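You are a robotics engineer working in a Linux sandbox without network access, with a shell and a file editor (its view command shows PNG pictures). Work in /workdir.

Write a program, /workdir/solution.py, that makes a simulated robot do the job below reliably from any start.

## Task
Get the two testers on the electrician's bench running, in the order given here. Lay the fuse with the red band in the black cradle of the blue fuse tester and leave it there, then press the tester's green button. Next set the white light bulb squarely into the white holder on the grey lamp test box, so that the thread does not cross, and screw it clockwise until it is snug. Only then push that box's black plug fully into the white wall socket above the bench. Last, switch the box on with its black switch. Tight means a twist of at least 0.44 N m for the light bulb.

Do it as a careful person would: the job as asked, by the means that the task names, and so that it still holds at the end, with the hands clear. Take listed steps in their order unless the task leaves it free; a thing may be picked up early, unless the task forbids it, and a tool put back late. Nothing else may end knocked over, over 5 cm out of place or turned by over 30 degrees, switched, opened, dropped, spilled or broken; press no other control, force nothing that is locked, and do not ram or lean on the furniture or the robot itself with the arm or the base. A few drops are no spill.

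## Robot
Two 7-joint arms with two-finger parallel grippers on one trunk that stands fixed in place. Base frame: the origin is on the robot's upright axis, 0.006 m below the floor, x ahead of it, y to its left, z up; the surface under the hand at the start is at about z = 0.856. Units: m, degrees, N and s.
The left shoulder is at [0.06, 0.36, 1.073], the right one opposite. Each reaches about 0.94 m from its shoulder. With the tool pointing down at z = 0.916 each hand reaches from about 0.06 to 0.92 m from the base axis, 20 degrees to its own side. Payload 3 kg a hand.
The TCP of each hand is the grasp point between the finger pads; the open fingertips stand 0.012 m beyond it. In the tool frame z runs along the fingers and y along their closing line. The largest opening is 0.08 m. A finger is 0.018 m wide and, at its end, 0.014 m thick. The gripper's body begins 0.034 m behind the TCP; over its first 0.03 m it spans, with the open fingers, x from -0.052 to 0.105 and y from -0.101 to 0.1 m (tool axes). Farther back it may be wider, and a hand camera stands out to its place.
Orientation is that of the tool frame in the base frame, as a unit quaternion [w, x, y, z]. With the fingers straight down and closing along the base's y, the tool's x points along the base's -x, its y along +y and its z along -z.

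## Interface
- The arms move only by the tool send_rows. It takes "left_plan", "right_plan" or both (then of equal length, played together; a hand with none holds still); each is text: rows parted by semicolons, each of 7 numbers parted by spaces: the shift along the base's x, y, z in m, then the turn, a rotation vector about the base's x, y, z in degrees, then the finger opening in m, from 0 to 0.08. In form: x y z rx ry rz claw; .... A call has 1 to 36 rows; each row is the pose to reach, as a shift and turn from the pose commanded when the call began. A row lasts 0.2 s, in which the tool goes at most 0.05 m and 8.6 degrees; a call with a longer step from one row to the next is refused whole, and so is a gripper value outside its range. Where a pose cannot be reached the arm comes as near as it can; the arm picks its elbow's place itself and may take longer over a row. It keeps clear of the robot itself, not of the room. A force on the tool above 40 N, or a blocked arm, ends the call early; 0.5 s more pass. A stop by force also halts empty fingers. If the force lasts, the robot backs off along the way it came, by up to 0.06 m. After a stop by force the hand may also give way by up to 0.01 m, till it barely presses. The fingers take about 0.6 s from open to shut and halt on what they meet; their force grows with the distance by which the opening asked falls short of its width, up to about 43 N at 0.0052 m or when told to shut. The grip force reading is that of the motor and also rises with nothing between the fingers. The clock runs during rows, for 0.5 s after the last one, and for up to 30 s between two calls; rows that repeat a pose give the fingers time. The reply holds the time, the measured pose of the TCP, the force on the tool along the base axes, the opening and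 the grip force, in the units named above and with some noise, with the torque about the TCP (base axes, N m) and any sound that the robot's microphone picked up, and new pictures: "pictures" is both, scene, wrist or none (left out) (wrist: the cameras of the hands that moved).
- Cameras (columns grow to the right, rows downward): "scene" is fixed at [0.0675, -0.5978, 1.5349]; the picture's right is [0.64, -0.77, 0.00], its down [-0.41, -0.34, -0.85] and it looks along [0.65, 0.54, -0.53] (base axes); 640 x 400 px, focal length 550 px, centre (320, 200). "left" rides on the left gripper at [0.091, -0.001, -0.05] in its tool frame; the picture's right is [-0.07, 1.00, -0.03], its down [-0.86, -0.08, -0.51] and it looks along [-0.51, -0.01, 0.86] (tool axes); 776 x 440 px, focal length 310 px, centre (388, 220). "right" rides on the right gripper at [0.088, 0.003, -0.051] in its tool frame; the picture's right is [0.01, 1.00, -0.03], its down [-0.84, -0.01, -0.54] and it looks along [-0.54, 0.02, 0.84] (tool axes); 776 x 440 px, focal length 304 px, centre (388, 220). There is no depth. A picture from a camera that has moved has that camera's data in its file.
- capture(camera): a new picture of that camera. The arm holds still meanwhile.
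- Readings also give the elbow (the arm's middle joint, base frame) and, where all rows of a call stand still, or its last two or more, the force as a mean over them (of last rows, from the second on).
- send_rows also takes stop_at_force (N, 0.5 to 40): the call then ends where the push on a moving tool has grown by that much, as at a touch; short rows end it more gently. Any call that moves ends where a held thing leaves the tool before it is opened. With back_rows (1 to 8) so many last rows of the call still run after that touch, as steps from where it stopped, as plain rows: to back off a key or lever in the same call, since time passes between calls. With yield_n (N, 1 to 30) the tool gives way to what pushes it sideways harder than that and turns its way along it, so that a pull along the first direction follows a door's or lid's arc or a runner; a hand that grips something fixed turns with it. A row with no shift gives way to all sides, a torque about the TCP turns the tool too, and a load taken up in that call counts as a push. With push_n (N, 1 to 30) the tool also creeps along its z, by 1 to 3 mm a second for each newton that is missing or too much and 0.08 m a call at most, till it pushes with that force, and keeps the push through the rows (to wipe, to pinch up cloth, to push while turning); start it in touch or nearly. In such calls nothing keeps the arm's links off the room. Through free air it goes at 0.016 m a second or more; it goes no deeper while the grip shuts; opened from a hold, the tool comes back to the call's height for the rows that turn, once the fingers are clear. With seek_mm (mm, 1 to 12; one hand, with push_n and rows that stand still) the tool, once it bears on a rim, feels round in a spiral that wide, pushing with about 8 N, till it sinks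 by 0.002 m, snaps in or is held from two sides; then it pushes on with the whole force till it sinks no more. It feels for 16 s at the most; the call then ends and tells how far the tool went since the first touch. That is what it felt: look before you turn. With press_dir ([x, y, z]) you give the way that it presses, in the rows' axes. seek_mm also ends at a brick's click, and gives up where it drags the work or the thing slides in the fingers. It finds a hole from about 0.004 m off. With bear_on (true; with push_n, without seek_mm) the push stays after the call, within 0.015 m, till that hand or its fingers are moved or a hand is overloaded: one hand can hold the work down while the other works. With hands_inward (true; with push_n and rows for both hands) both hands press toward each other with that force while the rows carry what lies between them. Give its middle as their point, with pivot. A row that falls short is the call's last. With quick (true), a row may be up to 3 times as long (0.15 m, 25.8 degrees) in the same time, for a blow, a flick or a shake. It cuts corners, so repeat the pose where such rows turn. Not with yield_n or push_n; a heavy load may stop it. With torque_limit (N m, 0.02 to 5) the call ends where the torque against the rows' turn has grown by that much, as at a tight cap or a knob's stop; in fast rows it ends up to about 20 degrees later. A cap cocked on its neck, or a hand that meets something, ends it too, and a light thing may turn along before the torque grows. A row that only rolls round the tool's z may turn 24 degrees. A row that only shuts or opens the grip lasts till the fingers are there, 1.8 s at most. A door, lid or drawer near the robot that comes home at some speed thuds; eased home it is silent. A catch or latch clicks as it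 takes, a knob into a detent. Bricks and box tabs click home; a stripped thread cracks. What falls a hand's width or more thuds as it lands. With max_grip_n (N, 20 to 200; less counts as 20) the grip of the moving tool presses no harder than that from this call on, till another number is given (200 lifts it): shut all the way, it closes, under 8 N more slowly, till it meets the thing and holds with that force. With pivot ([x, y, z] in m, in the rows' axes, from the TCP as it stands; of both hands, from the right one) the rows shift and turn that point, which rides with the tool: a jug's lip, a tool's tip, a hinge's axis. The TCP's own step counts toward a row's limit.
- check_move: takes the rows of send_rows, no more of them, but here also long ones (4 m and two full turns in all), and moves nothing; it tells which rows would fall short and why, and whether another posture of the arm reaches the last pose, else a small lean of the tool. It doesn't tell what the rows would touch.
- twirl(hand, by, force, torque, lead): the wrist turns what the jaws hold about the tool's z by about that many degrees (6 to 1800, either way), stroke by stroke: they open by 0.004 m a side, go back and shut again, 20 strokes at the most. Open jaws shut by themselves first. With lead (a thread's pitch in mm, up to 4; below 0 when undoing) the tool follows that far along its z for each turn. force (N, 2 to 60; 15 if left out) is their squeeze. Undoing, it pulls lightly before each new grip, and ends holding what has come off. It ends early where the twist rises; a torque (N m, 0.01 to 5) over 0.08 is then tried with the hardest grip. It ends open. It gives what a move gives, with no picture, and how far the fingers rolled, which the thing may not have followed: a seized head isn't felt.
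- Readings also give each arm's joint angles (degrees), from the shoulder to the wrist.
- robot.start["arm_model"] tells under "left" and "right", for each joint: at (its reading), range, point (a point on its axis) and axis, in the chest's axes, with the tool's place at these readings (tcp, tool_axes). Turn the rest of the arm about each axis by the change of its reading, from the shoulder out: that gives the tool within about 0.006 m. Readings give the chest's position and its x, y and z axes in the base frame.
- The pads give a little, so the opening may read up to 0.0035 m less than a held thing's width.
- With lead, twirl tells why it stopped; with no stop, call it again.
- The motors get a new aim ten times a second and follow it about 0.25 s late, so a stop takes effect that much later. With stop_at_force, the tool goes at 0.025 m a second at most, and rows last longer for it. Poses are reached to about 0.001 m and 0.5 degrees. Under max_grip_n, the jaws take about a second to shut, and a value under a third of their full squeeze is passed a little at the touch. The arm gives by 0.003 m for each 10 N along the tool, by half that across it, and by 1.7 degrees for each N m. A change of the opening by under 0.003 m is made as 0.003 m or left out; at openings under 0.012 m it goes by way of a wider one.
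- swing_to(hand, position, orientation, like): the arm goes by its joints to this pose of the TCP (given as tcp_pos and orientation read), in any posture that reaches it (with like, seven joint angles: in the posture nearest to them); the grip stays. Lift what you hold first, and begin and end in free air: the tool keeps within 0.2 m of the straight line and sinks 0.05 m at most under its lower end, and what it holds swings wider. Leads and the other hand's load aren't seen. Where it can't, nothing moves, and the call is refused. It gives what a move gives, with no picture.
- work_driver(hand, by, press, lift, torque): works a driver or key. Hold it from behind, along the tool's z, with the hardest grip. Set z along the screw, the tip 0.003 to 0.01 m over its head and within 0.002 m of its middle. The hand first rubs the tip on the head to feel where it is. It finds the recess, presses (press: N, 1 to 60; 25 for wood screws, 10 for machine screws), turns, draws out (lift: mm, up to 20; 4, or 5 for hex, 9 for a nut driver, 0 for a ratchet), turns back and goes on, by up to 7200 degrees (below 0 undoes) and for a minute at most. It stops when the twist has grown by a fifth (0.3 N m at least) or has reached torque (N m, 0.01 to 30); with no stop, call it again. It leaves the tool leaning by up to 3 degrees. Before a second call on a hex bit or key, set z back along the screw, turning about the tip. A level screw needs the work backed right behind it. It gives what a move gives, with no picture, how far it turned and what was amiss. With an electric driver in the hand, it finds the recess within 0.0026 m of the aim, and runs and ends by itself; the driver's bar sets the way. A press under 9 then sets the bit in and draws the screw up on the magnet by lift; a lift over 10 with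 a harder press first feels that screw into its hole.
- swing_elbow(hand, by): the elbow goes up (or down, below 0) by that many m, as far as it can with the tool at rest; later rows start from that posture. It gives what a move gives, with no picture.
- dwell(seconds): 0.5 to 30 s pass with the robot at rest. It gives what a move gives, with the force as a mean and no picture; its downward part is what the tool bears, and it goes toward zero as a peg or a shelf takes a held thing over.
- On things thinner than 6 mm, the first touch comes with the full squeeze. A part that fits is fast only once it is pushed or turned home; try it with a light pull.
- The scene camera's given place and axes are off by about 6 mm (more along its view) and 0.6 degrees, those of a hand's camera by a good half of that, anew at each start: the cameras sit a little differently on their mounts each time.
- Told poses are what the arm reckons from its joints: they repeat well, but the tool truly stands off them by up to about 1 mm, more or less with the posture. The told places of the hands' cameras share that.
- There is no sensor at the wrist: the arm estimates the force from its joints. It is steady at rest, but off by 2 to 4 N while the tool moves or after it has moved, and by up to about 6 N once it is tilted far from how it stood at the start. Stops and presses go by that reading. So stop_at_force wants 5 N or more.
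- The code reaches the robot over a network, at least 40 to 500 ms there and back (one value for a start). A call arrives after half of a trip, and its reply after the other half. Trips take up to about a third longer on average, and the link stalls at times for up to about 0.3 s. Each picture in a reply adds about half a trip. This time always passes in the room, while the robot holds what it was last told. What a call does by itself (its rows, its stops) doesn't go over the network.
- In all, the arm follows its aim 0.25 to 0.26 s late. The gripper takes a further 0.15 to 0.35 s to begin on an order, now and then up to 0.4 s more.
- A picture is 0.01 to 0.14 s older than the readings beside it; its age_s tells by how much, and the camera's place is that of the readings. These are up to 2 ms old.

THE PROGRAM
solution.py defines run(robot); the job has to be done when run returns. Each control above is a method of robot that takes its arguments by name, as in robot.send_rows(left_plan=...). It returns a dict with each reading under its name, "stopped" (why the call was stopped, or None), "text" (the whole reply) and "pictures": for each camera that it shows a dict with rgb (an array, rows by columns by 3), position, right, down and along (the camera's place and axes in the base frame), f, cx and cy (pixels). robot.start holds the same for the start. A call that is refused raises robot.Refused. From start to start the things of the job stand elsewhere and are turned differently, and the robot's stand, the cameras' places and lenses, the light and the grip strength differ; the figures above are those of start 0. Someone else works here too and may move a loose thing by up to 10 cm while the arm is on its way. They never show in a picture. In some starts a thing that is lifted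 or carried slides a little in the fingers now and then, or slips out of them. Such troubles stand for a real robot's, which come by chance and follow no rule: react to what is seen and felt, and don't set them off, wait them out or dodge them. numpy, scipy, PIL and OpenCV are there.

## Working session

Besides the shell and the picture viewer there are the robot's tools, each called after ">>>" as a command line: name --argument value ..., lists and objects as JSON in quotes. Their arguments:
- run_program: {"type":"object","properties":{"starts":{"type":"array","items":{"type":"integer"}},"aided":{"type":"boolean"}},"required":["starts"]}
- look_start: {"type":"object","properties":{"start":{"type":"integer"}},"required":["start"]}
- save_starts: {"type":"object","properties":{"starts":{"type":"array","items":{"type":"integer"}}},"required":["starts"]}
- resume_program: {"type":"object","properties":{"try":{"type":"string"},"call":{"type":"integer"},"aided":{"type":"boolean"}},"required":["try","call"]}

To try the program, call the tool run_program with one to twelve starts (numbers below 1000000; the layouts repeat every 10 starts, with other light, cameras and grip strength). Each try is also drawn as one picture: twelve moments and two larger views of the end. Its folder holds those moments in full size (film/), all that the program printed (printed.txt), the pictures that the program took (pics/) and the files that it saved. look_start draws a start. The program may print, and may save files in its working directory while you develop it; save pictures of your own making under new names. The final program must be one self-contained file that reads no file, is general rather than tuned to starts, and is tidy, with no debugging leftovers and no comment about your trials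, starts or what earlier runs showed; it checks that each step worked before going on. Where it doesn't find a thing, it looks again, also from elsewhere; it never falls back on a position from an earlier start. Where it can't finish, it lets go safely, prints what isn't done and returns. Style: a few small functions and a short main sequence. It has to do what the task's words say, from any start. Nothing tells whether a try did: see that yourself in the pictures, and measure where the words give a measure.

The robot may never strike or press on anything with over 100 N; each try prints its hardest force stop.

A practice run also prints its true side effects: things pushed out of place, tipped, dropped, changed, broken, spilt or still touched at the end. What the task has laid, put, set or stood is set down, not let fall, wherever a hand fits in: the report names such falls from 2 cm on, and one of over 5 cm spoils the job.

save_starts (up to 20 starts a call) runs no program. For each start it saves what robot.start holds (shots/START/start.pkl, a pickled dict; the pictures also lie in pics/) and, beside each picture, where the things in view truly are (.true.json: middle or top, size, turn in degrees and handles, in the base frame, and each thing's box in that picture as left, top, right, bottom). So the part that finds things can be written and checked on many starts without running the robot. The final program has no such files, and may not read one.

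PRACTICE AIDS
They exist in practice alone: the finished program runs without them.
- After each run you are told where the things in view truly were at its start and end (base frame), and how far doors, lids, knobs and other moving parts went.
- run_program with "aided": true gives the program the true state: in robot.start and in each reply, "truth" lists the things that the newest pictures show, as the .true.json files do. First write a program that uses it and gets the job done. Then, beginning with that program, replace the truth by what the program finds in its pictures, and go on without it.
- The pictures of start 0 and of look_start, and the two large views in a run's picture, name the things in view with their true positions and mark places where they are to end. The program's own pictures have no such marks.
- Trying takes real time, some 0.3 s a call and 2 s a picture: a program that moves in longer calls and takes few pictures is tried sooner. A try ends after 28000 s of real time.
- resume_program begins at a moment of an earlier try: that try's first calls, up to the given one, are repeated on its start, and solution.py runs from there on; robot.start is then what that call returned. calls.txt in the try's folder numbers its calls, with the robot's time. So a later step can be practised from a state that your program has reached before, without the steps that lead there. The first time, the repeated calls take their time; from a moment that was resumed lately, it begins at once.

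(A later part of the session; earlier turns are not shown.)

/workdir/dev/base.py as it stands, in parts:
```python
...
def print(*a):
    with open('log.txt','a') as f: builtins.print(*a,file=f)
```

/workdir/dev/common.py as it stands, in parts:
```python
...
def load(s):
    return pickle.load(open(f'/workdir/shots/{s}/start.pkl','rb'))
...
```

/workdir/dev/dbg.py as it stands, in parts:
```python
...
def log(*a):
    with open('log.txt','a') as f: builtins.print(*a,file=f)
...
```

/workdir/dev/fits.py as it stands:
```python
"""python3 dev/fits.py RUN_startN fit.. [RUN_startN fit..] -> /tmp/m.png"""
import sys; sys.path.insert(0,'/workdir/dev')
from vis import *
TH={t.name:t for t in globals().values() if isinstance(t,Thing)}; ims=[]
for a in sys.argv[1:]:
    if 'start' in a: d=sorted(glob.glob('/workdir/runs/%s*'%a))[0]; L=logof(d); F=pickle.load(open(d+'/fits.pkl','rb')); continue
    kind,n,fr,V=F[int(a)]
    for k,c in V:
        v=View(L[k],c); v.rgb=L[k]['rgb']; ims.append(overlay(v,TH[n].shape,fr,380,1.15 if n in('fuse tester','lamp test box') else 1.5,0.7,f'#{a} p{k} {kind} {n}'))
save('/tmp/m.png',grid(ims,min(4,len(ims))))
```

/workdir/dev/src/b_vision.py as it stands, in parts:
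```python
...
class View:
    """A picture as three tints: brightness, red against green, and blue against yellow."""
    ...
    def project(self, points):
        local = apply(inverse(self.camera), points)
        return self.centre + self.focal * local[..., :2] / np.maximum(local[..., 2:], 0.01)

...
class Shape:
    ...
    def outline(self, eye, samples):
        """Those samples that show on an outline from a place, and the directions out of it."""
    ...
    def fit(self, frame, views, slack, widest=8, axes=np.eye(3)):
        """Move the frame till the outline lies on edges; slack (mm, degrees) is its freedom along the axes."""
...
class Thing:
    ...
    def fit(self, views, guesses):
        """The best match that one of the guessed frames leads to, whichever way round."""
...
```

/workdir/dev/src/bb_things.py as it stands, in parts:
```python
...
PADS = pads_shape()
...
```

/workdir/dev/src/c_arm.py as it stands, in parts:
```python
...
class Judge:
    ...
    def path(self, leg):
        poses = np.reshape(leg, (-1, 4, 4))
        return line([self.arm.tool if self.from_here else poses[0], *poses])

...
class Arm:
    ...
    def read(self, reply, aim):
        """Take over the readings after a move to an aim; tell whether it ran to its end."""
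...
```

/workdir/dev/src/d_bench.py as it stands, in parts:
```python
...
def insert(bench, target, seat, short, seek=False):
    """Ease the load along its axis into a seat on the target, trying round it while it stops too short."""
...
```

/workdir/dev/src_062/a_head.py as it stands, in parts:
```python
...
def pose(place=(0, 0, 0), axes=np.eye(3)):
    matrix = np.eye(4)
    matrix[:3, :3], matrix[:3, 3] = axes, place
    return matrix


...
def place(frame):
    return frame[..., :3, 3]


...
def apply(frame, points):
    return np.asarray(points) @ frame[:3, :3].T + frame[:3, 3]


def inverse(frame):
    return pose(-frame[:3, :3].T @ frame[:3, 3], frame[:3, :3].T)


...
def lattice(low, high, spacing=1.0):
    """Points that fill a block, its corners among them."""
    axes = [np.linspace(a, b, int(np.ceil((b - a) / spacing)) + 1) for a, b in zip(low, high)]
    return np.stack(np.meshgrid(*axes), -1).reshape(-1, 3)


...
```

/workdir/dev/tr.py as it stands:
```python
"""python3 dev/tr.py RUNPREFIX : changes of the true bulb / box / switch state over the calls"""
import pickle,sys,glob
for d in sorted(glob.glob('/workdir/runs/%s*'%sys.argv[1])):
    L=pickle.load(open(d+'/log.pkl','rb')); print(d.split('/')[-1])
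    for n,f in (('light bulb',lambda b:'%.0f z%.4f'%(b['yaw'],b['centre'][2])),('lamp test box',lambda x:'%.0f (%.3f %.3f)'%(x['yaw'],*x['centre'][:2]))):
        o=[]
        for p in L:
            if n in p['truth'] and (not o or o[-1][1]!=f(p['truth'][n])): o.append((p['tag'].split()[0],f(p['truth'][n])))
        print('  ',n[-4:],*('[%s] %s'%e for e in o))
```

>>> run_program --starts '[111,112,113,114,115,116,117,118,119]' --aided true

```text
start 111: the program ran to its end; ended at 467 s after 247 calls; force stops 0; side effects: none; picture: runs/064_start111/film.png
truly, at the start (base frame, m): red fuse middle [0.589, 0.087, 0.864], turned 59.0 degrees; fuse cradle top [0.456, 0.27, 0.897], turned -94.0 degrees; fuse test button middle [0.537, 0.218, 0.901], slid to -0.0 (shut 0.0, open 0.004); lamp test box middle [0.752, -0.11, 0.903], turned -107.0 degrees; lamp test box plug middle [0.821, -0.34, 0.877], turned -61.0 degrees; lamp test box socket middle [0.857, -0.409, 1.025], turned -92.0 degrees; lamp test switch middle [0.659, -0.135, 0.884], turned to -0.0 degrees (shut 0.0, open 50.0); saddles drawer middle [0.799, -0.207, 1.312], slid to -0.0 (shut 0.0, open 0.128); ferrules drawer middle [0.783, 0.094, 1.442], slid to 0.0254 (shut 0.0, open 0.128); ties packet middle [0.763, -0.005, 1.44], turned -96.0 degrees; sleeving drawer middle [0.787, 0.194, 1.442], slid to 0.025 (shut 0.0, open 0.128); sleeving packet middle [0.79, 0.194, 1.44], turned -92.0 degrees; markers drawer middle [0.799, -0.207, 1.247], slid to -0.0 (shut 0.0, open 0.128); blanks drawer middle [0.809, 0.093, 1.377], slid to 0.0 (shut 0.0, open 0.128); couplers drawer middle [0.784, 0.094, 1.247], slid to 0.0251 (shut 0.0, open 0.128); ferrules packet middle [0.806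, 0.093, 1.44], turned -88.0 degrees
truly, at the end (base frame, m): red fuse middle [0.458, 0.271, 0.905], turned 88.0 degrees; fuse cradle top [0.456, 0.269, 0.897], turned -94.0 degrees; fuse test button middle [0.538, 0.218, 0.901], slid to -0.0 (shut 0.0, open 0.004); lamp test box middle [0.751, -0.109, 0.903], turned -106.0 degrees; lamp test box plug middle [0.842, -0.408, 1.025], turned -92.0 degrees; lamp test box socket middle [0.857, -0.409, 1.025], turned -92.0 degrees; lamp test switch middle [0.658, -0.134, 0.896], turned to 50.0 degrees (shut 0.0, open 50.0); cable connector middle [0.39, -0.527, 0.865], turned -2.0 degrees; double socket plate middle [0.361, -0.288, 0.869], turned -90.0 degrees; cable connector middle [0.43, -0.531, 0.865], turned -61.0 degrees; double socket plate middle [0.362, -0.287, 0.86], turned -93.0 degrees; cable connector middle [0.365, -0.571, 0.865], turned 97.0 degrees; voltage pen middle [0.47, 0.472, 0.864], turned -82.0 degrees; connectors bin middle [0.428, -0.575, 0.89], turned -92.0 degrees; cable connector middle [0.413, -0.566, 0.865], turned 65.0 degrees; double socket plate middle [0.466, -0.295, 0.869], turned -90.0 degrees
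truly, parts that move: fuse test button slides from 0 (shut) to 4 (open) mm: -0 at the start, -0 to 2.8 on the way, -0 at the end; lamp test switch turns from 0 (shut) to 50 (open) degrees: -0 at the start, -0 to 50 on the way, 50 at the end; saddles drawer slides from 0 (shut) to 128 (open) mm: -0 at the start, -0 to -0 on the way, -0 at the end; ferrules drawer slides from 0 (shut) to 128 (open) mm: 25.4 at the start, 25.4 to 25.4 on the way, 25.4 at the end; sleeving drawer slides from 0 (shut) to 128 (open) mm: 25 at the start, 25 to 25 on the way, 25 at the end; markers drawer slides from 0 (shut) to 128 (open) mm: -0 at the start, -0 to -0 on the way, -0 at the end; blanks drawer slides from 0 (shut) to 128 (open) mm: 0 at the start, 0 to 0 on the way, 0 at the end; couplers drawer slides from 0 (shut) to 128 (open) mm: 25.1 at the start, 25.1 to 25.1 on the way, 25.1 at the end

start 112: the program ran to its end; ended at 448 s after 240 calls; force stops 0; side effects: none; picture: runs/064_start112/film.png
truly, at the start (base frame, m): red fuse middle [0.366, 0.012, 0.852], turned -167.0 degrees; fuse cradle top [0.525, 0.158, 0.885], turned -90.0 degrees; fuse test button middle [0.61, 0.112, 0.889], slid to -0.0 (shut 0.0, open 0.004); lamp test box middle [0.674, -0.438, 0.891], turned -178.0 degrees; lamp test box plug middle [0.743, -0.711, 0.865], turned -141.0 degrees; lamp test box socket middle [0.872, -0.539, 1.014], turned -96.0 degrees; lamp test switch middle [0.621, -0.357, 0.873], turned to -0.0 degrees (shut 0.0, open 50.0); bushes drawer middle [0.823, -0.132, 1.236], slid to 0.0252 (shut 0.0, open 0.128); chocs drawer middle [0.844, 0.067, 1.366], slid to 0.0251 (shut 0.0, open 0.128); caps drawer middle [0.858, -0.035, 1.301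], slid to -0.0 (shut 0.0, open 0.128); couplers drawer middle [0.858, -0.035, 1.236], slid to 0.0 (shut 0.0, open 0.128); pins drawer middle [0.823, -0.132, 1.366], slid to 0.0252 (shut 0.0, open 0.128); labels packet middle [0.836, 0.168, 1.234], turned -100.0 degrees; tails drawer middle [0.869, 0.064, 1.301], slid to 0.0 (shut 0.0, open 0.128); buttons drawer middle [0.869, 0.064, 1.236], slid to 0.0 (shut 0.0, open 0.128); blanks drawer middle [0.858, -0.035, 1.366], slid to 0.0 (shut 0.0, open 0.128)
truly, at the end (base frame, m): red fuse middle [0.528, 0.153, 0.894], turned -89.0 degrees; fuse cradle top [0.525, 0.158, 0.885], turned -90.0 degrees; fuse test button middle [0.61, 0.112, 0.889], slid to -0.0 (shut 0.0, open 0.004); lamp test box middle [0.701, -0.439, 0.891], turned -165.0 degrees; lamp test box plug middle [0.859, -0.538, 1.014], turned -96.0 degrees; lamp test box socket middle [0.872, -0.539, 1.014], turned -96.0 degrees; lamp test switch middle [0.631, -0.373, 0.884], turned to 50.0 degrees (shut 0.0, open 50.0); double socket plate middle [0.39, -0.389, 0.857], turned -95.0 degrees; double socket plate middle [0.391, -0.388, 0.848], turned -98.0 degrees; double socket plate middle [0.493, -0.395, 0.857], turned -91.0 degrees; double socket plate middle [0.491, -0.394, 0.848], turned -95.0 degrees; single back box middle [0.393, -0.224, 0.861], turned -89.0 degrees; cable connector middle [0.398, -0.626, 0.854], turned -6.0 degrees
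truly, parts that move: fuse test button slides from 0 (shut) to 4 (open) mm: -0 at the start, -0 to 2.5 on the way, -0 at the end; lamp test switch turns from 0 (shut) to 50 (open) degrees: -0 at the start, -0 to 50 on the way, 50 at the end; bushes drawer slides from 0 (shut) to 128 (open) mm: 25.2 at the start, 25.2 to 25.2 on the way, 25.2 at the end; chocs drawer slides from 0 (shut) to 128 (open) mm: 25.1 at the start, 25.1 to 25.1 on the way, 25.1 at the end; caps drawer slides from 0 (shut) to 128 (open) mm: -0 at the start, -0 to -0 on the way, -0 at the end; couplers drawer slides from 0 (shut) to 128 (open) mm: 0 at the start, 0 to 0 on the way, 0 at the end; pins drawer slides from 0 (shut) to 128 (open) mm: 25.2 at the start, 25.2 to 25.2 on the way, 25.2 at the end; tails drawer slides from 0 (shut) to 128 (open) mm: 0 at the start, 0 to 0 on the way, 0 at the end

start 113: the program ran to its end; ended at 450 s after 244 calls; force stops 0; side effects: none; picture: runs/064_start113/film.png
truly, at the start (base frame, m): red fuse middle [0.709, 0.14, 0.865], turned -105.0 degrees; fuse cradle top [0.548, 0.245, 0.898], turned -95.0 degrees; fuse test button middle [0.628, 0.192, 0.902], slid to -0.0 (shut 0.0, open 0.004); lamp test box middle [0.82, -0.223, 0.904], turned -4.0 degrees; lamp test box plug middle [0.899, -0.348, 0.877], turned 113.0 degrees; lamp test box socket middle [0.938, -0.418, 1.026], turned -93.0 degrees; lamp test switch middle [0.864, -0.309, 0.885], turned to -0.0 degrees (shut 0.0, open 50.0); bushes packet middle [0.854, -0.012, 1.246], turned -97.0 degrees; couplers drawer middle [0.877, 0.087, 1.248], slid to 0.0252 (shut 0.0, open 0.128); bushes drawer middle [0.871, -0.013, 1.248], slid to 0.0255 (shut 0.0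, open 0.128); double socket plate middle [0.45, -0.288, 0.87], turned -92.0 degrees; caps drawer middle [0.902, 0.085, 1.313], slid to -0.0 (shut 0.0, open 0.128); spares drawer middle [0.896, -0.015, 1.313], slid to -0.0 (shut 0.0, open 0.128); double socket plate middle [0.451, -0.287, 0.861], turned -95.0 degrees; pins drawer middle [0.896, -0.015, 1.378], slid to 0.0 (shut 0.0, open 0.128); double socket plate middle [0.561, -0.301, 0.87], turned -97.0 degrees
truly, at the end (base frame, m): red fuse middle [0.549, 0.246, 0.906], turned -94.0 degrees; fuse cradle top [0.548, 0.244, 0.898], turned -95.0 degrees; fuse test button middle [0.629, 0.192, 0.902], slid to -0.0 (shut 0.0, open 0.004); lamp test box middle [0.81, -0.21, 0.904], turned -10.0 degrees; lamp test box plug middle [0.924, -0.417, 1.026], turned -93.0 degrees; lamp test box socket middle [0.938, -0.418, 1.026], turned -93.0 degrees; lamp test switch middle [0.845, -0.299, 0.897], turned to 50.0 degrees (shut 0.0, open 50.0); double socket plate middle [0.45, -0.288, 0.87], turned -92.0 degrees; cable connector middle [0.468, -0.524, 0.866], turned -3.0 degrees; cable connector middle [0.442, -0.567, 0.866], turned 95.0 degrees; double socket plate middle [0.451, -0.287, 0.861], turned -95.0 degrees; cable connector middle [0.508, -0.529, 0.866], turned -62.0 degrees; connectors bin middle [0.505, -0.573, 0.891], turned -93.0 degrees; cable connector middle [0.49, -0.564, 0.866], turned 64.0 degrees; cable connector middle [0.429, -0.618, 0.866], turned -179.0 degrees
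truly, parts that move: fuse test button slides from 0 (shut) to 4 (open) mm: -0 at the start, -0 to 2.6 on the way, -0 at the end; lamp test switch turns from 0 (shut) to 50 (open) degrees: -0 at the start, -0 to 50 on the way, 50 at the end; couplers drawer slides from 0 (shut) to 128 (open) mm: 25.2 at the start, 25.2 to 25.2 on the way, 25.2 at the end; bushes drawer slides from 0 (shut) to 128 (open) mm: 25.5 at the start, 25.5 to 25.5 on the way, 25.5 at the end; caps drawer slides from 0 (shut) to 128 (open) mm: -0 at the start, -0 to -0 on the way, -0 at the end; spares drawer slides from 0 (shut) to 128 (open) mm: -0 at the start, -0 to -0 on the way, -0 at the end; pins drawer slides from 0 (shut) to 128 (open) mm: 0 at the start, 0 to 0 on the way, 0 at the end; markers drawer slides from 0 (shut) to 128 (open) mm: -0 at the start, -0 to -0 on the way, -0 at the end

start 114: the program ran to its end; ended at 543 s after 291 calls; force stops 0; side effects: none; picture: runs/064_start114/film.png
truly, at the start (base frame, m): red fuse middle [0.409, 0.076, 0.852], turned -133.0 degrees; fuse cradle top [0.48, 0.271, 0.885], turned -85.0 degrees; fuse test button middle [0.568, 0.233, 0.889], slid to -0.0 (shut 0.0, open 0.004); lamp test box middle [0.839, -0.032, 0.891], turned -136.0 degrees; lamp test box plug middle [0.922, -0.267, 0.864], turned 19.0 degrees; lamp test box socket middle [0.964, -0.326, 1.014], turned -85.0 degrees; lamp test switch middle [0.746, -0.007, 0.873], turned to -0.0 degrees (shut 0.0, open 50.0); couplers drawer middle [0.831, 0.164, 1.236], slid to 0.0252 (shut 0.0, open 0.128); buttons drawer middle [0.822, 0.264, 1.236], slid to 0.0255 (shut 0.0, open 0.128); buttons packet middle [0.824, 0.264, 1.234], turned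 -85.0 degrees; caps drawer middle [0.856, 0.166, 1.301], slid to -0.0 (shut 0.0, open 0.128); couplers packet middle [0.853, 0.166, 1.234], turned -81.0 degrees; tails drawer middle [0.847, 0.266, 1.301], slid to 0.0 (shut 0.0, open 0.128); blanks drawer middle [0.856, 0.166, 1.366], slid to 0.0 (shut 0.0, open 0.128); chocs drawer middle [0.847, 0.266, 1.366], slid to 0.0 (shut 0.0, open 0.128); pins drawer middle [0.839, 0.064, 1.366], slid to 0.0252 (shut 0.0, open 0.128)
truly, at the end (base frame, m): red fuse middle [0.482, 0.266, 0.894], turned -84.0 degrees; fuse cradle top [0.48, 0.271, 0.885], turned -85.0 degrees; fuse test button middle [0.568, 0.233, 0.889], slid to -0.0 (shut 0.0, open 0.004); lamp test box middle [0.839, -0.033, 0.891], turned -136.0 degrees; lamp test box plug middle [0.951, -0.327, 1.014], turned -85.0 degrees; lamp test box socket middle [0.964, -0.326, 1.014], turned -85.0 degrees; lamp test switch middle [0.746, -0.009, 0.884], turned to 50.0 degrees (shut 0.0, open 50.0); voltage pen middle [0.474, 0.502, 0.853], turned -75.0 degrees; double socket plate middle [0.455, -0.267, 0.857], turned -80.0 degrees; cable connector middle [0.515, -0.5, 0.854], turned 5.0 degrees; cable connector middle [0.495, -0.546, 0.854], turned 104.0 degrees; double socket plate middle [0.456, -0.266, 0.848], turned -83.0 degrees
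truly, parts that move: fuse test button slides from 0 (shut) to 4 (open) mm: -0 at the start, -0 to 3 on the way, -0 at the end; lamp test switch turns from 0 (shut) to 50 (open) degrees: -0 at the start, -0 to 50 on the way, 50 at the end; couplers drawer slides from 0 (shut) to 128 (open) mm: 25.2 at the start, 25.2 to 25.2 on the way, 25.2 at the end; buttons drawer slides from 0 (shut) to 128 (open) mm: 25.5 at the start, 25.5 to 25.5 on the way, 25.5 at the end; caps drawer slides from 0 (shut) to 128 (open) mm: -0 at the start, -0 to -0 on the way, -0 at the end; tails drawer slides from 0 (shut) to 128 (open) mm: 0 at the start, 0 to 0 on the way, 0 at the end; blanks drawer slides from 0 (shut) to 128 (open) mm: 0 at the start, 0 to 0 on the way, 0 at the end; chocs drawer slides from 0 (shut) to 128 (open) mm: 0 at the start, 0 to 0 on the way, 0 at the end

start 115: the program ran to its end; ended at 469 s after 244 calls; force stops 0; side effects: none; picture: runs/064_start115/film.png
truly, at the start (base frame, m): red fuse middle [0.368, 0.266, 0.868], turned 153.0 degrees; fuse cradle top [0.467, 0.235, 0.901], turned -95.0 degrees; fuse test button middle [0.547, 0.182, 0.905], slid to -0.0 (shut 0.0, open 0.004); lamp test box middle [0.648, -0.277, 0.907], turned -48.0 degrees; lamp test box plug middle [0.598, -0.546, 0.881], turned 48.0 degrees; lamp test box socket middle [0.834, -0.442, 1.03], turned -94.0 degrees; lamp test switch middle [0.621, -0.369, 0.889], turned to -0.0 degrees (shut 0.0, open 50.0); couplers drawer middle [0.78, 0.064, 1.252], slid to 0.025 (shut 0.0, open 0.128); caps drawer middle [0.805, 0.062, 1.317], slid to -0.0 (shut 0.0, open 0.128); couplers packet middle [0.803, 0.062, 1.25], turned -90.0 degrees; pins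 drawer middle [0.772, -0.036, 1.382], slid to 0.0255 (shut 0.0, open 0.128); blanks drawer middle [0.805, 0.062, 1.382], slid to 0.0 (shut 0.0, open 0.128); tails drawer middle [0.812, 0.162, 1.317], slid to 0.0 (shut 0.0, open 0.128); buttons drawer middle [0.812, 0.162, 1.252], slid to 0.0 (shut 0.0, open 0.128); spares drawer middle [0.798, -0.038, 1.317], slid to -0.0 (shut 0.0, open 0.128); bushes drawer middle [0.798, -0.038, 1.252], slid to 0.0 (shut 0.0, open 0.128)
truly, at the end (base frame, m): red fuse middle [0.467, 0.23, 0.91], turned -94.0 degrees; fuse cradle top [0.467, 0.235, 0.901], turned -95.0 degrees; fuse test button middle [0.547, 0.182, 0.905], slid to -0.0 (shut 0.0, open 0.004); lamp test box middle [0.647, -0.277, 0.907], turned -47.0 degrees; lamp test box plug middle [0.821, -0.441, 1.03], turned -94.0 degrees; lamp test box socket middle [0.834, -0.442, 1.03], turned -94.0 degrees; lamp test switch middle [0.621, -0.37, 0.9], turned to 49.9 degrees (shut 0.0, open 50.0); double socket plate middle [0.34, -0.313, 0.873], turned -95.0 degrees; cable connector middle [0.363, -0.543, 0.87], turned -4.0 degrees; double socket plate middle [0.341, -0.312, 0.864], turned -99.0 degrees; double socket plate middle [0.446, -0.323, 0.873], turned -93.0 degrees; cable connector middle [0.403, -0.548, 0.87], turned -63.0 degrees; voltage pen middle [0.481, 0.453, 0.869], turned -84.0 degrees; double socket plate middle [0.444, -0.321, 0.864], turned -96.0 degrees; connectors bin middle [0.4, -0.591, 0.895], turned -94.0 degrees; cable connector middle [0.385, -0.582, 0.87], turned 63.0 degrees
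truly, parts that move: fuse test button slides from 0 (shut) to 4 (open) mm: -0 at the start, -0 to 3.5 on the way, -0 at the end; lamp test switch turns from 0 (shut) to 50 (open) degrees: -0 at the start, -0 to 49.9 on the way, 49.9 at the end; couplers drawer slides from 0 (shut) to 128 (open) mm: 25 at the start, 25 to 25 on the way, 25 at the end; caps drawer slides from 0 (shut) to 128 (open) mm: -0 at the start, -0 to -0 on the way, -0 at the end; pins drawer slides from 0 (shut) to 128 (open) mm: 25.5 at the start, 25.5 to 25.5 on the way, 25.5 at the end; blanks drawer slides from 0 (shut) to 128 (open) mm: 0 at the start, 0 to 0 on the way, 0 at the end; tails drawer slides from 0 (shut) to 128 (open) mm: 0 at the start, 0 to 0 on the way, 0 at the end; buttons drawer slides from 0 (shut) to 128 (open) mm: 0 at the start, 0 to 0 on the way, 0 at the end

start 116: the program ran to its end; ended at 479 s after 315 calls; force stops 0; side effects: none; picture: runs/064_start116/film.png
truly, at the start (base frame, m): red fuse middle [0.531, 0.064, 0.866], turned 69.0 degrees; fuse cradle top [0.406, 0.227, 0.899], turned -95.0 degrees; fuse test button middle [0.486, 0.174, 0.903], slid to -0.0 (shut 0.0, open 0.004); lamp test box middle [0.674, -0.305, 0.905], turned 0.0 degrees; lamp test box plug middle [0.707, -0.44, 0.879], turned -90.0 degrees; lamp test box socket middle [0.8, -0.43, 1.027], turned -92.0 degrees; lamp test switch middle [0.724, -0.387, 0.887], turned to -0.0 degrees (shut 0.0, open 50.0); saddles drawer middle [0.717, -0.227, 1.314], slid to 0.0251 (shut 0.0, open 0.128); clips drawer middle [0.717, -0.227, 1.444], slid to 0.0252 (shut 0.0, open 0.128); markers drawer middle [0.717, -0.227, 1.249], slid to 0.0252 (shut 0.0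, open 0.128); earths drawer middle [0.742, -0.228, 1.379], slid to 0.0 (shut 0.0, open 0.128); glands drawer middle [0.721, -0.128, 1.444], slid to 0.0251 (shut 0.0, open 0.128); glands packet middle [0.723, -0.128, 1.442], turned -92.0 degrees; studs drawer middle [0.746, -0.128, 1.379], slid to 0.0 (shut 0.0, open 0.128); crimps drawer middle [0.746, -0.128, 1.314], slid to 0.0 (shut 0.0, open 0.128); lock rings drawer middle [0.746, -0.128, 1.249], slid to 0.0 (shut 0.0, open 0.128)
truly, at the end (base frame, m): red fuse middle [0.531, 0.064, 0.866], turned 69.0 degrees; fuse cradle top [0.406, 0.227, 0.899], turned -95.0 degrees; fuse test button middle [0.486, 0.174, 0.903], slid to -0.0 (shut 0.0, open 0.004); lamp test box middle [0.674, -0.305, 0.905], turned 0.0 degrees; lamp test box plug middle [0.707, -0.44, 0.879], turned -90.0 degrees; lamp test box socket middle [0.8, -0.43, 1.027], turned -92.0 degrees; lamp test switch middle [0.724, -0.387, 0.887], turned to -0.0 degrees (shut 0.0, open 50.0); double socket plate middle [0.309, -0.312, 0.871], turned -91.0 degrees; double socket plate middle [0.409, -0.316, 0.871], turned -90.0 degrees; cable connector middle [0.332, -0.548, 0.867], turned -2.0 degrees; double socket plate middle [0.31, -0.311, 0.862], turned -94.0 degrees; labels packet middle [0.717, 0.273, 1.247], turned -96.0 degrees; cable connector middle [0.373, -0.552, 0.867], turned -61.0 degrees; double socket plate middle [0.407, -0.314, 0.862], turned -94.0 degrees; connectors bin middle [0.371, -0.595, 0.892], turned -92.0 degrees; cable connector middle [0.416, -0.567, 0.867], turned 165.0 degrees
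truly, parts that move: fuse test button slides from 0 (shut) to 4 (open) mm: -0 at the start, -0 to -0 on the way, -0 at the end; lamp test switch turns from 0 (shut) to 50 (open) degrees: -0 at the start, -0 to -0 on the way, -0 at the end; saddles drawer slides from 0 (shut) to 128 (open) mm: 25.1 at the start, 25.1 to 25.1 on the way, 25.1 at the end; clips drawer slides from 0 (shut) to 128 (open) mm: 25.2 at the start, 25.2 to 25.2 on the way, 25.2 at the end; markers drawer slides from 0 (shut) to 128 (open) mm: 25.2 at the start, 25.2 to 25.2 on the way, 25.2 at the end; earths drawer slides from 0 (shut) to 128 (open) mm: 0 at the start, 0 to 0 on the way, 0 at the end; glands drawer slides from 0 (shut) to 128 (open) mm: 25.1 at the start, 25.1 to 25.1 on the way, 25.1 at the end; studs drawer slides from 0 (shut) to 128 (open) mm: 0 at the start, 0 to 0 on the way, 0 at the end
Not done, as the fuse tester is nowhere to be seen: lay the fuse, press the button, fit the bulb, plug in, switch on

start 117: the program ran to its end; ended at 490 s after 240 calls; force stops 0; side effects: none; picture: runs/064_start117/film.png
truly, at the start (base frame, m): red fuse middle [0.395, 0.271, 0.852], turned 54.0 degrees; fuse cradle top [0.497, 0.288, 0.884], turned -86.0 degrees; fuse test button middle [0.585, 0.249, 0.888], slid to -0.0 (shut 0.0, open 0.004); lamp test box middle [0.842, -0.09, 0.89], turned -117.0 degrees; lamp test box plug middle [0.917, -0.258, 0.866], turned -13.0 degrees; lamp test box socket middle [0.963, -0.324, 1.013], turned -85.0 degrees; lamp test switch middle [0.746, -0.098, 0.872], turned to -0.0 degrees (shut 0.0, open 50.0); cable connector middle [0.778, 0.242, 1.356], turned -102.0 degrees; cable connector middle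 [0.815, 0.066, 1.291], turned 70.0 degrees; caps drawer middle [0.834, 0.168, 1.3], slid to 0.0251 (shut 0.0, open 0.128); spares drawer middle [0.842, 0.068, 1.3], slid to 0.0251 (shut 0.0, open 0.128); couplers drawer middle [0.834, 0.168, 1.235], slid to 0.0253 (shut 0.0, open 0.128); pins packet middle [0.849, 0.069, 1.363], turned -89.0 degrees; chocs drawer middle [0.826, 0.267, 1.365], slid to 0.0251 (shut 0.0, open 0.128); blanks drawer middle [0.859, 0.17, 1.365], slid to 0.0 (shut 0.0, open 0.128); ties packet middle [0.849, 0.069, 1.428], turned -89.0 degrees
truly, at the end (base frame, m): red fuse middle [0.497, 0.29, 0.893], turned 94.0 degrees; fuse cradle top [0.497, 0.288, 0.884], turned -86.0 degrees; fuse test button middle [0.585, 0.249, 0.888], slid to -0.0 (shut 0.0, open 0.004); lamp test box middle [0.808, -0.177, 0.89], turned -108.0 degrees; lamp test box plug middle [0.949, -0.325, 1.013], turned -86.0 degrees; lamp test box socket middle [0.963, -0.324, 1.013], turned -85.0 degrees; lamp test switch middle [0.715, -0.2, 0.884], turned to 50.0 degrees (shut 0.0, open 50.0); voltage pen middle [0.48, 0.509, 0.852], turned -75.0 degrees; cable connector middle [0.512, -0.494, 0.853], turned 5.0 degrees; double socket plate middle [0.461, -0.262, 0.856], turned -84.0 degrees; cable connector middle [0.492, -0.539, 0.853], turned 103.0 degrees; double socket plate middle [0.462, -0.261, 0.847], turned -88.0 degrees
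truly, parts that move: fuse test button slides from 0 (shut) to 4 (open) mm: -0 at the start, -0 to 3 on the way, -0 at the end; lamp test switch turns from 0 (shut) to 50 (open) degrees: -0 at the start, -0 to 50 on the way, 50 at the end; caps drawer slides from 0 (shut) to 128 (open) mm: 25.1 at the start, 25.1 to 25.1 on the way, 25.1 at the end; spares drawer slides from 0 (shut) to 128 (open) mm: 25.1 at the start, 25.1 to 25.1 on the way, 25.1 at the end; couplers drawer slides from 0 (shut) to 128 (open) mm: 25.3 at the start, 25.3 to 25.3 on the way, 25.3 at the end; chocs drawer slides from 0 (shut) to 128 (open) mm: 25.1 at the start, 25.1 to 25.1 on the way, 25.1 at the end; blanks drawer slides from 0 (shut) to 128 (open) mm: 0 at the start, 0 to 0 on the way, 0 at the end; markers drawer slides from 0 (shut) to 128 (open) mm: 25.5 at the start, 25.5 to 25.5 on the way, 25.5 at the end

start 118: the program ran to its end; ended at 553 s after 305 calls; force stops 0; side effects: none; picture: runs/064_start118/film.png
truly, at the start (base frame, m): red fuse middle [0.394, 0.106, 0.862], turned -7.0 degrees; fuse cradle top [0.51, 0.194, 0.894], turned -90.0 degrees; fuse test button middle [0.595, 0.148, 0.898], slid to -0.0 (shut 0.0, open 0.004); lamp test box middle [0.782, -0.413, 0.9], turned 8.0 degrees; lamp test box plug middle [0.891, -0.282, 0.874], turned 113.0 degrees; lamp test box socket middle [0.922, -0.467, 1.023], turned -92.0 degrees; lamp test switch middle [0.842, -0.488, 0.882], turned to -0.0 degrees (shut 0.0, open 50.0); tails drawer middle [0.853, 0.136, 1.31], slid to 0.0253 (shut 0.0, open 0.128); caps drawer middle [0.875, 0.035, 1.31], slid to -0.0 (shut 0.0, open 0.128); couplers drawer middle [0.875, 0.035, 1.245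], slid to 0.0 (shut 0.0, open 0.128); buttons drawer middle [0.878, 0.135, 1.245], slid to 0.0 (shut 0.0, open 0.128); labels drawer middle [0.856, 0.235, 1.245], slid to 0.0252 (shut 0.0, open 0.128); bushes packet middle [0.859, -0.072, 1.243], turned -109.0 degrees; links drawer middle [0.881, 0.235, 1.31], slid to -0.0 (shut 0.0, open 0.128); bushes drawer middle [0.871, -0.065, 1.245], slid to 0.0 (shut 0.0, open 0.128); couplers packet middle [0.904, 0.017, 1.243], turned -93.0 degrees
truly, at the end (base frame, m): red fuse middle [0.511, 0.191, 0.903], turned -88.0 degrees; fuse cradle top [0.51, 0.194, 0.894], turned -90.0 degrees; fuse test button middle [0.595, 0.148, 0.898], slid to -0.0 (shut 0.0, open 0.004); lamp test box middle [0.764, -0.423, 0.9], turned 3.0 degrees; lamp test box plug middle [0.908, -0.467, 1.023], turned -92.0 degrees; lamp test box socket middle [0.922, -0.467, 1.023], turned -92.0 degrees; lamp test switch middle [0.818, -0.503, 0.894], turned to 50.0 degrees (shut 0.0, open 50.0); double socket plate middle [0.431, -0.349, 0.866], turned -91.0 degrees; double socket plate middle [0.432, -0.348, 0.857], turned -94.0 degrees; double socket plate middle [0.531, -0.353, 0.866], turned -90.0 degrees; cable connector middle [0.454, -0.585, 0.863], turned -2.0 degrees; voltage pen middle [0.537, 0.414, 0.862], turned -82.0 degrees; double socket plate middle [0.529, -0.351, 0.857], turned -94.0 degrees; cable connector middle [0.43, -0.628, 0.863], turned 97.0 degrees; cable connector middle [0.495, -0.589, 0.863], turned -61.0 degrees
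truly, parts that move: fuse test button slides from 0 (shut) to 4 (open) mm: -0 at the start, -0 to 3.5 on the way, -0 at the end; lamp test switch turns from 0 (shut) to 50 (open) degrees: -0 at the start, -0 to 50 on the way, 50 at the end; tails drawer slides from 0 (shut) to 128 (open) mm: 25.3 at the start, 25.3 to 25.3 on the way, 25.3 at the end; caps drawer slides from 0 (shut) to 128 (open) mm: -0 at the start, -0 to -0 on the way, -0 at the end; couplers drawer slides from 0 (shut) to 128 (open) mm: 0 at the start, 0 to 0 on the way, 0 at the end; buttons drawer slides from 0 (shut) to 128 (open) mm: 0 at the start, 0 to 0 on the way, 0 at the end; labels drawer slides from 0 (shut) to 128 (open) mm: 25.2 at the start, 25.2 to 25.2 on the way, 25.2 at the end; links drawer slides from 0 (shut) to 128 (open) mm: -0 at the start, -0 to -0 on the way, -0 at the end

start 119: the program ran to its end; ended at 479 s after 258 calls; force stops 0; side effects: none; picture: runs/064_start119/film.png
truly, at the start (base frame, m): red fuse middle [0.633, 0.158, 0.86], turned -26.0 degrees; fuse cradle top [0.485, 0.341, 0.893], turned -83.0 degrees; fuse test button middle [0.575, 0.307, 0.897], slid to -0.0 (shut 0.0, open 0.004); lamp test box middle [0.767, -0.123, 0.899], turned -80.0 degrees; lamp test box plug middle [0.947, -0.377, 0.873], turned 161.0 degrees; lamp test box socket middle [0.99, -0.251, 1.022], turned -84.0 degrees; lamp test switch middle [0.694, -0.187, 0.881], turned to -0.0 degrees (shut 0.0, open 50.0); caps drawer middle [0.845, 0.236, 1.309], slid to 0.0254 (shut 0.0, open 0.128); pins packet middle [0.839, 0.134, 1.372], turned -88.0 degrees; pins drawer middle [0.857, 0.136, 1.374], slid to 0.0251 (shut 0.0, open 0.128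); caps packet middle [0.868, 0.238, 1.307], turned -80.0 degrees; blanks drawer middle [0.87, 0.238, 1.374], slid to 0.0 (shut 0.0, open 0.128); buttons packet middle [0.844, 0.336, 1.242], turned -63.0 degrees; couplers drawer middle [0.87, 0.238, 1.244], slid to -0.0 (shut 0.0, open 0.128); spares drawer middle [0.882, 0.139, 1.309], slid to -0.0 (shut 0.0, open 0.128); tails drawer middle [0.859, 0.338, 1.309], slid to 0.0 (shut 0.0, open 0.128)
truly, at the end (base frame, m): red fuse middle [0.487, 0.338, 0.902], turned -85.0 degrees; fuse cradle top [0.485, 0.341, 0.893], turned -83.0 degrees; fuse test button middle [0.575, 0.307, 0.897], slid to -0.0 (shut 0.0, open 0.004); lamp test box middle [0.766, -0.124, 0.899], turned -80.0 degrees; lamp test box plug middle [0.977, -0.253, 1.022], turned -83.0 degrees; lamp test box socket middle [0.99, -0.251, 1.022], turned -84.0 degrees; lamp test switch middle [0.693, -0.187, 0.892], turned to 50.0 degrees (shut 0.0, open 50.0); fuse tester middle [0.525, 0.346, 0.878], turned -83.0 degrees; cable connector middle [0.527, -0.482, 0.862], turned 105.0 degrees; cable connector middle [0.545, -0.436, 0.862], turned 6.0 degrees; voltage pen middle [0.481, 0.565, 0.861], turned -74.0 degrees; cable connector middle [0.523, -0.534, 0.862], turned -169.0 degrees
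truly, parts that move: fuse test button slides from 0 (shut) to 4 (open) mm: -0 at the start, -0 to 3.6 on the way, -0 at the end; lamp test switch turns from 0 (shut) to 50 (open) degrees: -0 at the start, -0 to 50 on the way, 50 at the end; caps drawer slides from 0 (shut) to 128 (open) mm: 25.4 at the start, 25.4 to 25.4 on the way, 25.4 at the end; pins drawer slides from 0 (shut) to 128 (open) mm: 25.1 at the start, 25.1 to 25.1 on the way, 25.1 at the end; blanks drawer slides from 0 (shut) to 128 (open) mm: 0 at the start, 0 to 0 on the way, 0 at the end; couplers drawer slides from 0 (shut) to 128 (open) mm: -0 at the start, -0 to -0 on the way, -0 at the end; spares drawer slides from 0 (shut) to 128 (open) mm: -0 at the start, -0 to -0 on the way, -0 at the end; tails drawer slides from 0 (shut) to 128 (open) mm: 0 at the start, 0 to 0 on the way, 0 at the end
```

```bash
cd /workdir && W=130 dev/lg 064_start116 'calib|fit ' | head -16;  A='## plug_in' W=150 dev/lg 064_start117 '^[!]|FAILED|chose|slide|route|fit plug|held'; python3 dev/tr.py 064_start117;  python3 dev/tr.py 061_start107; python3 dev/fits.py 064_start116 5 6
```

```text
=== 064_start116
# calib left sup 0.41 ev 8 [10.2 -9.2 -8.8]
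# calib right sup 0.71 ev 34 [-4.6 4.5 3.8]
#0 [18] fit wall socket sup 0.80 ev 206 err [-0.4 -1. -1.8] yaw -1 tilt 0.0 (true -92 90)
#1 [18] fit box sup 0.81 ev 388 err [0. -0.3 -2.3] yaw -1 tilt 0.0 (true 0 0)
#2 [18] fit bulb sup 0.72 ev 178 [0.537 -0.022 0.908] yaw -91 tilt 0.2
#3 [18] fit plug sup 0.72 ev 154 err [-1.7 -0.7 -1.9] yaw -91 tilt 0.5 (true -90 1)
#4 [28] fit wall socket sup 0.71 ev 189 err [0.1 0.3 0.1] yaw -4 tilt 0.0 (true -92 90)
#5 [37] fit fuse tester sup 0.46 ev 77 err [4.2 7.6 -0.7] yaw -5 tilt 0.0 (true -95 None)
#6 [43] fit fuse tester sup 0.34 ev -2 err [3.4 6.1 0.2] yaw -5 tilt 0.0 (true -95 None)
#7 [49] fit fuse tester sup 0.65 ev 106 err [-10.2 -4.9 7.9] yaw -4 tilt 0.0 (true -95 None)
#8 [55] fit fuse tester sup 0.35 ev 6 err [3.8 5.7 2.7] yaw -4 tilt 0.0 (true -95 None)
#9 [60] fit fuse tester sup 0.57 ev 158 err [-1.2 6.3 0.6] yaw -5 tilt 0.0 (true -95 None)
#10 [66] fit fuse tester sup 0.36 ev 7 err [3. 6.3 0.6] yaw -5 tilt 0.0 (true -95 None)
#11 [72] fit fuse tester sup 0.47 ev 85 err [4.3 7.1 -0.5] yaw -5 tilt 0.0 (true -95 None)
#12 [78] fit fuse tester sup 0.34 ev 0 err [2.7 6.1 0.3] yaw -5 tilt 0.0 (true -95 None)
=== 064_start117
#28 [156] fit plug sup 0.64 ev 132 err [-0.7 -0.8 1.] yaw -20 tilt 19.1 (true -21 21)
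# chose cost -7.5 -12/39/-0.6 -> -17/90/-0.0 gap 15 39 open 0.052
#30 [164] held plug sup 0.62 ev 29 err [-0.1 -1.8 1.2] yaw -37 tilt 73.3 (true -36 73)
# slide [0.2 0.6 1.7] [-0. -0.2 0.] w 0.0398
# chose cost 0.0 -16/90/-0.0 -> -16/90/-0.0 gap 40 open 0.050
# chose cost 0.8 45/30/-0.3 -> 45/30/0.5 gap 42 open 0.040
# chose cost 0.0 -16/90/-0.0 -> -16/90/-0.0 gap 40 open 0.050
#31 [175] held plug sup 0.51 ev 19 err [-0.5 -1. 1.8] yaw -87 tilt 90.9 (true -87 90)
# slide [0.3 0.5 1.] [-0.7 -0.1 0.6] w 0.0398
#32 [176] held plug sup 0.49 ev 18 err [-1.1 -0.3 1.7] yaw -87 tilt 91.2 (true -87 90)
# slide [0.5 -0.2 -0.7] [-0.2 0.1 0.4] w 0.0398
!178 r t 371.5 [0.9148, -0.3444, 1.0139] F [1.2, 2.6, -1.5] M [-0.15, 0.13, -0.69] w 0.0398 {'force': 6} 
!179 r t 379.2 [0.9263, -0.3452, 1.0147] F [2.4, 2.9, -1.4] M [-0.12, 0.06, -0.59] w 0.0396 {'push_n': 12, 'seek_mm': 6} 
#34 [180] held plug sup 0.46 ev 14 err [-1.2 -1.2 1.9] yaw -85 tilt 89.9 (true -84 89)
# slide [-0.5 -0.1 -0.8] [0.1 0.1 -0.4] w 0.0396
!181 r t 385.8 [0.9326, -0.3441, 1.0141] F [-30.1, -0.8, -0.9] M [0.0, -0.69, -0.71] w 0.0396 {'push_n': 30} snap 
#35 [194] fit plug sup 0.63 ev 120 err [-0.6 -0.6 1.] yaw -86 tilt 89.8 (true -85 90)
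# chose cost 0.0 -18/40/0.6 -> -18/4/0.1 gap 14 open 0.030
!225 r t 465.2 [0.7019, -0.1972, 0.8837] F [-1.4, 0.0, -0.3] M [-0.05, -0.22, 0.1] w 0.0299 click 
064_start117
   bulb [30] 10 z0.8960 [111] 10 z0.9080 [115] -17 z1.0010 [149] 72 z0.9680 [175] 76 z0.9680 [180] 80 z0.9680 [188] 82 z0.9680
    box [0] -117 (0.842 -0.090) [149] -118 (0.840 -0.090) [175] -113 (0.798 -0.174) [180] -109 (0.806 -0.177) [188] -108 (0.808 -0.178) [232] -108 (0.808 -0.177)
061_start107
   bulb [30] 10 z0.9130 [110] 10 z0.9250 [115] -17 z1.0190 [149] 82 z0.9850 [178] 83 z0.9850 [183] 86 z0.9850 [192] 87 z0.9850 [229] 88 z0.9850
    box [0] -117 (0.842 -0.090) [149] -116 (0.842 -0.090) [178] -115 (0.818 -0.117) [183] -112 (0.823 -0.120) [192] -110 (0.826 -0.121)
```

```bash
cd /workdir && cat dev/t_cal.py; grep -h 'calib' runs/0[456]*/log.txt | sed 's/[][]//g' | awk '{print $5,$7,$3,$8,$9,$10}' | sort -u | sort -n | head -14; grep -h 'calib' runs/0[456]*/log.txt | sort -u| sed 's/[][]//g' | awk '{n++; for(i=8;i<=10;i++){s[i]+=$i; q[i]+=$i*$i; if ($i*$i>m[i]*m[i]) m[i]=$i}} END{for(i=8;i<=10;i++) print n,s[i]/n,sqrt(q[i]/n),m[i]}'; python3 - <<'E'
import sys; sys.path.insert(0,'/workdir/dev')
import pickle,glob
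for f in ('a','b','bb'): exec(open(glob.glob('/workdir/dev/src/%s_*'%f)[0]).read())
L=pickle.load(open('/workdir/runs/064_start116/log.pkl','rb')); p=[p for p in L if p['side']=='left'][1]; print(p['tag'])
r=p['reply']; w,x,y,z=r['left_orientation']; T=pose(r['left_tcp_pos'],Rotation.from_quat([x,y,z,w]).as_matrix())
v=View(p,pose(p['position'],np.transpose([p[a] for a in('right','down','along')])))
M=sorted([PADS.fit(T@pose(o),[v],(8,8,8,.5,0,.5),20) for o in lattice((-.008,)*3,(.008,)*3,.008)],key=lambda m:-m.evidence)
for m in M[:27:3]: print('%.2f %.0f'%(m.support,m.evidence),(place(inverse(m.frame)@T)*1000).round(1))
im=cv2.resize(p['rgb'][...,::-1],None,fx=2,fy=2)
m=M[0]; s,_=PADS.outline(place(inverse(m.frame)@v.camera),PADS.samples)
for q in v.project(apply(m.frame,s[:,:3])): cv2.circle(im,tuple(np.int32(q*2+1)),1,(0,255,0),-1)
cv2.imwrite('/tmp/m.png',im[300:880,200:1400])
E
```

```text
import sys; sys.path.insert(0,'/workdir/dev')
from cases import *
seen=set(); R=[]
def one(tag,p,tool):
    cam=pose(p["position"], np.transpose([p[a] for a in ("right", "down", "along")])); v=View(p,cam)
    m=best_of(PADS.fit(tool @ pose(o), [v], (8, 8, 8, 0.5, 0, 0.5), 20) for o in lattice((-0.004,) * 3, (0.004,) * 3))
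    c=inverse(tool)@cam; R.append((tag,m.support,m.evidence,v.project(place(m.frame))[1],p['f'],*(1000*place(c)),angle(c[:3,2],(0,0,1))))
for d in sorted(glob.glob('/workdir/runs/0[2-9]*')):
    n=d.split('start')[1]
    if n in seen or not os.path.exists(d+'/log.txt') or 'calib' not in open(d+'/log.txt').read(): continue
    seen.add(n); L=logof(d)
    for side in('left','right'): p=[p for p in L if p['side']==side and 'find' in p['tag']][0]; one(n+side[0],p,toolof(p))
for d in glob.glob('/workdir/shots/*/start.pkl'):
    s=pickle.load(open(d,'rb'))
    for side in('left','right'): one('s'+d.split('/')[-2]+side[0],s['pictures'][side],toolof(dict(side=side,reply=s)))
for r in sorted(R,key=lambda r:r[2])[:12]: print('%s sup %.2f ev %.0f row %.0f f %.0f at %.0f %.0f %.0f tilt %.1f'%r)
print(len(R)); print(np.percentile([r[1:] for r in R],[0,5,50,95,100],axis=0).round(2))
0.41 8 left 10.2 -9.2 -8.8
0.55 13 right -1.7 -1.4 8.1
0.57 13 right -1.9 -2.6 7.7
0.58 19 right -4.7 3.5 5.3
0.60 23 left -4.8 3.1 5.3
0.61 20 left -1.2 2.1 -1.8
0.63 24 left -7.8 -1.7 8.2
0.64 24 left -4.8 3. 5.5
0.64 26 right -1.2 2.9 -0.8
0.64 28 left -3. -1.1 2.1
0.64 31 left -1. -4.4 -2.1
0.65 21 right -1.4 2.6 0.5
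0.65 23 left -2.6 -2.9 1.
0.65 26 left -3. -1.1 2.2
85 -0.512941 2.97242 10.2
85 0.624706 2.57017 -9.2
85 0.535294 3.73418 -8.8
2 find_the_bench
0.66 30 [  4.4 -11.6  -3.8]
0.65 29 [  4.5 -11.6  -3.8]
0.21 -9 [  4.4 -11.4 -12.4]
0.17 -9 [10.8 -9.7  8. ]
0.19 -10 [-2.8  6.3  7.1]
0.17 -11 [9.  7.9 1.8]
0.17 -12 [ 4.7 10.5 -5.9]
0.15 -13 [-3.9  6.5 -1.8]
0.13 -16 [-6.8  5.2 -7.4]
```

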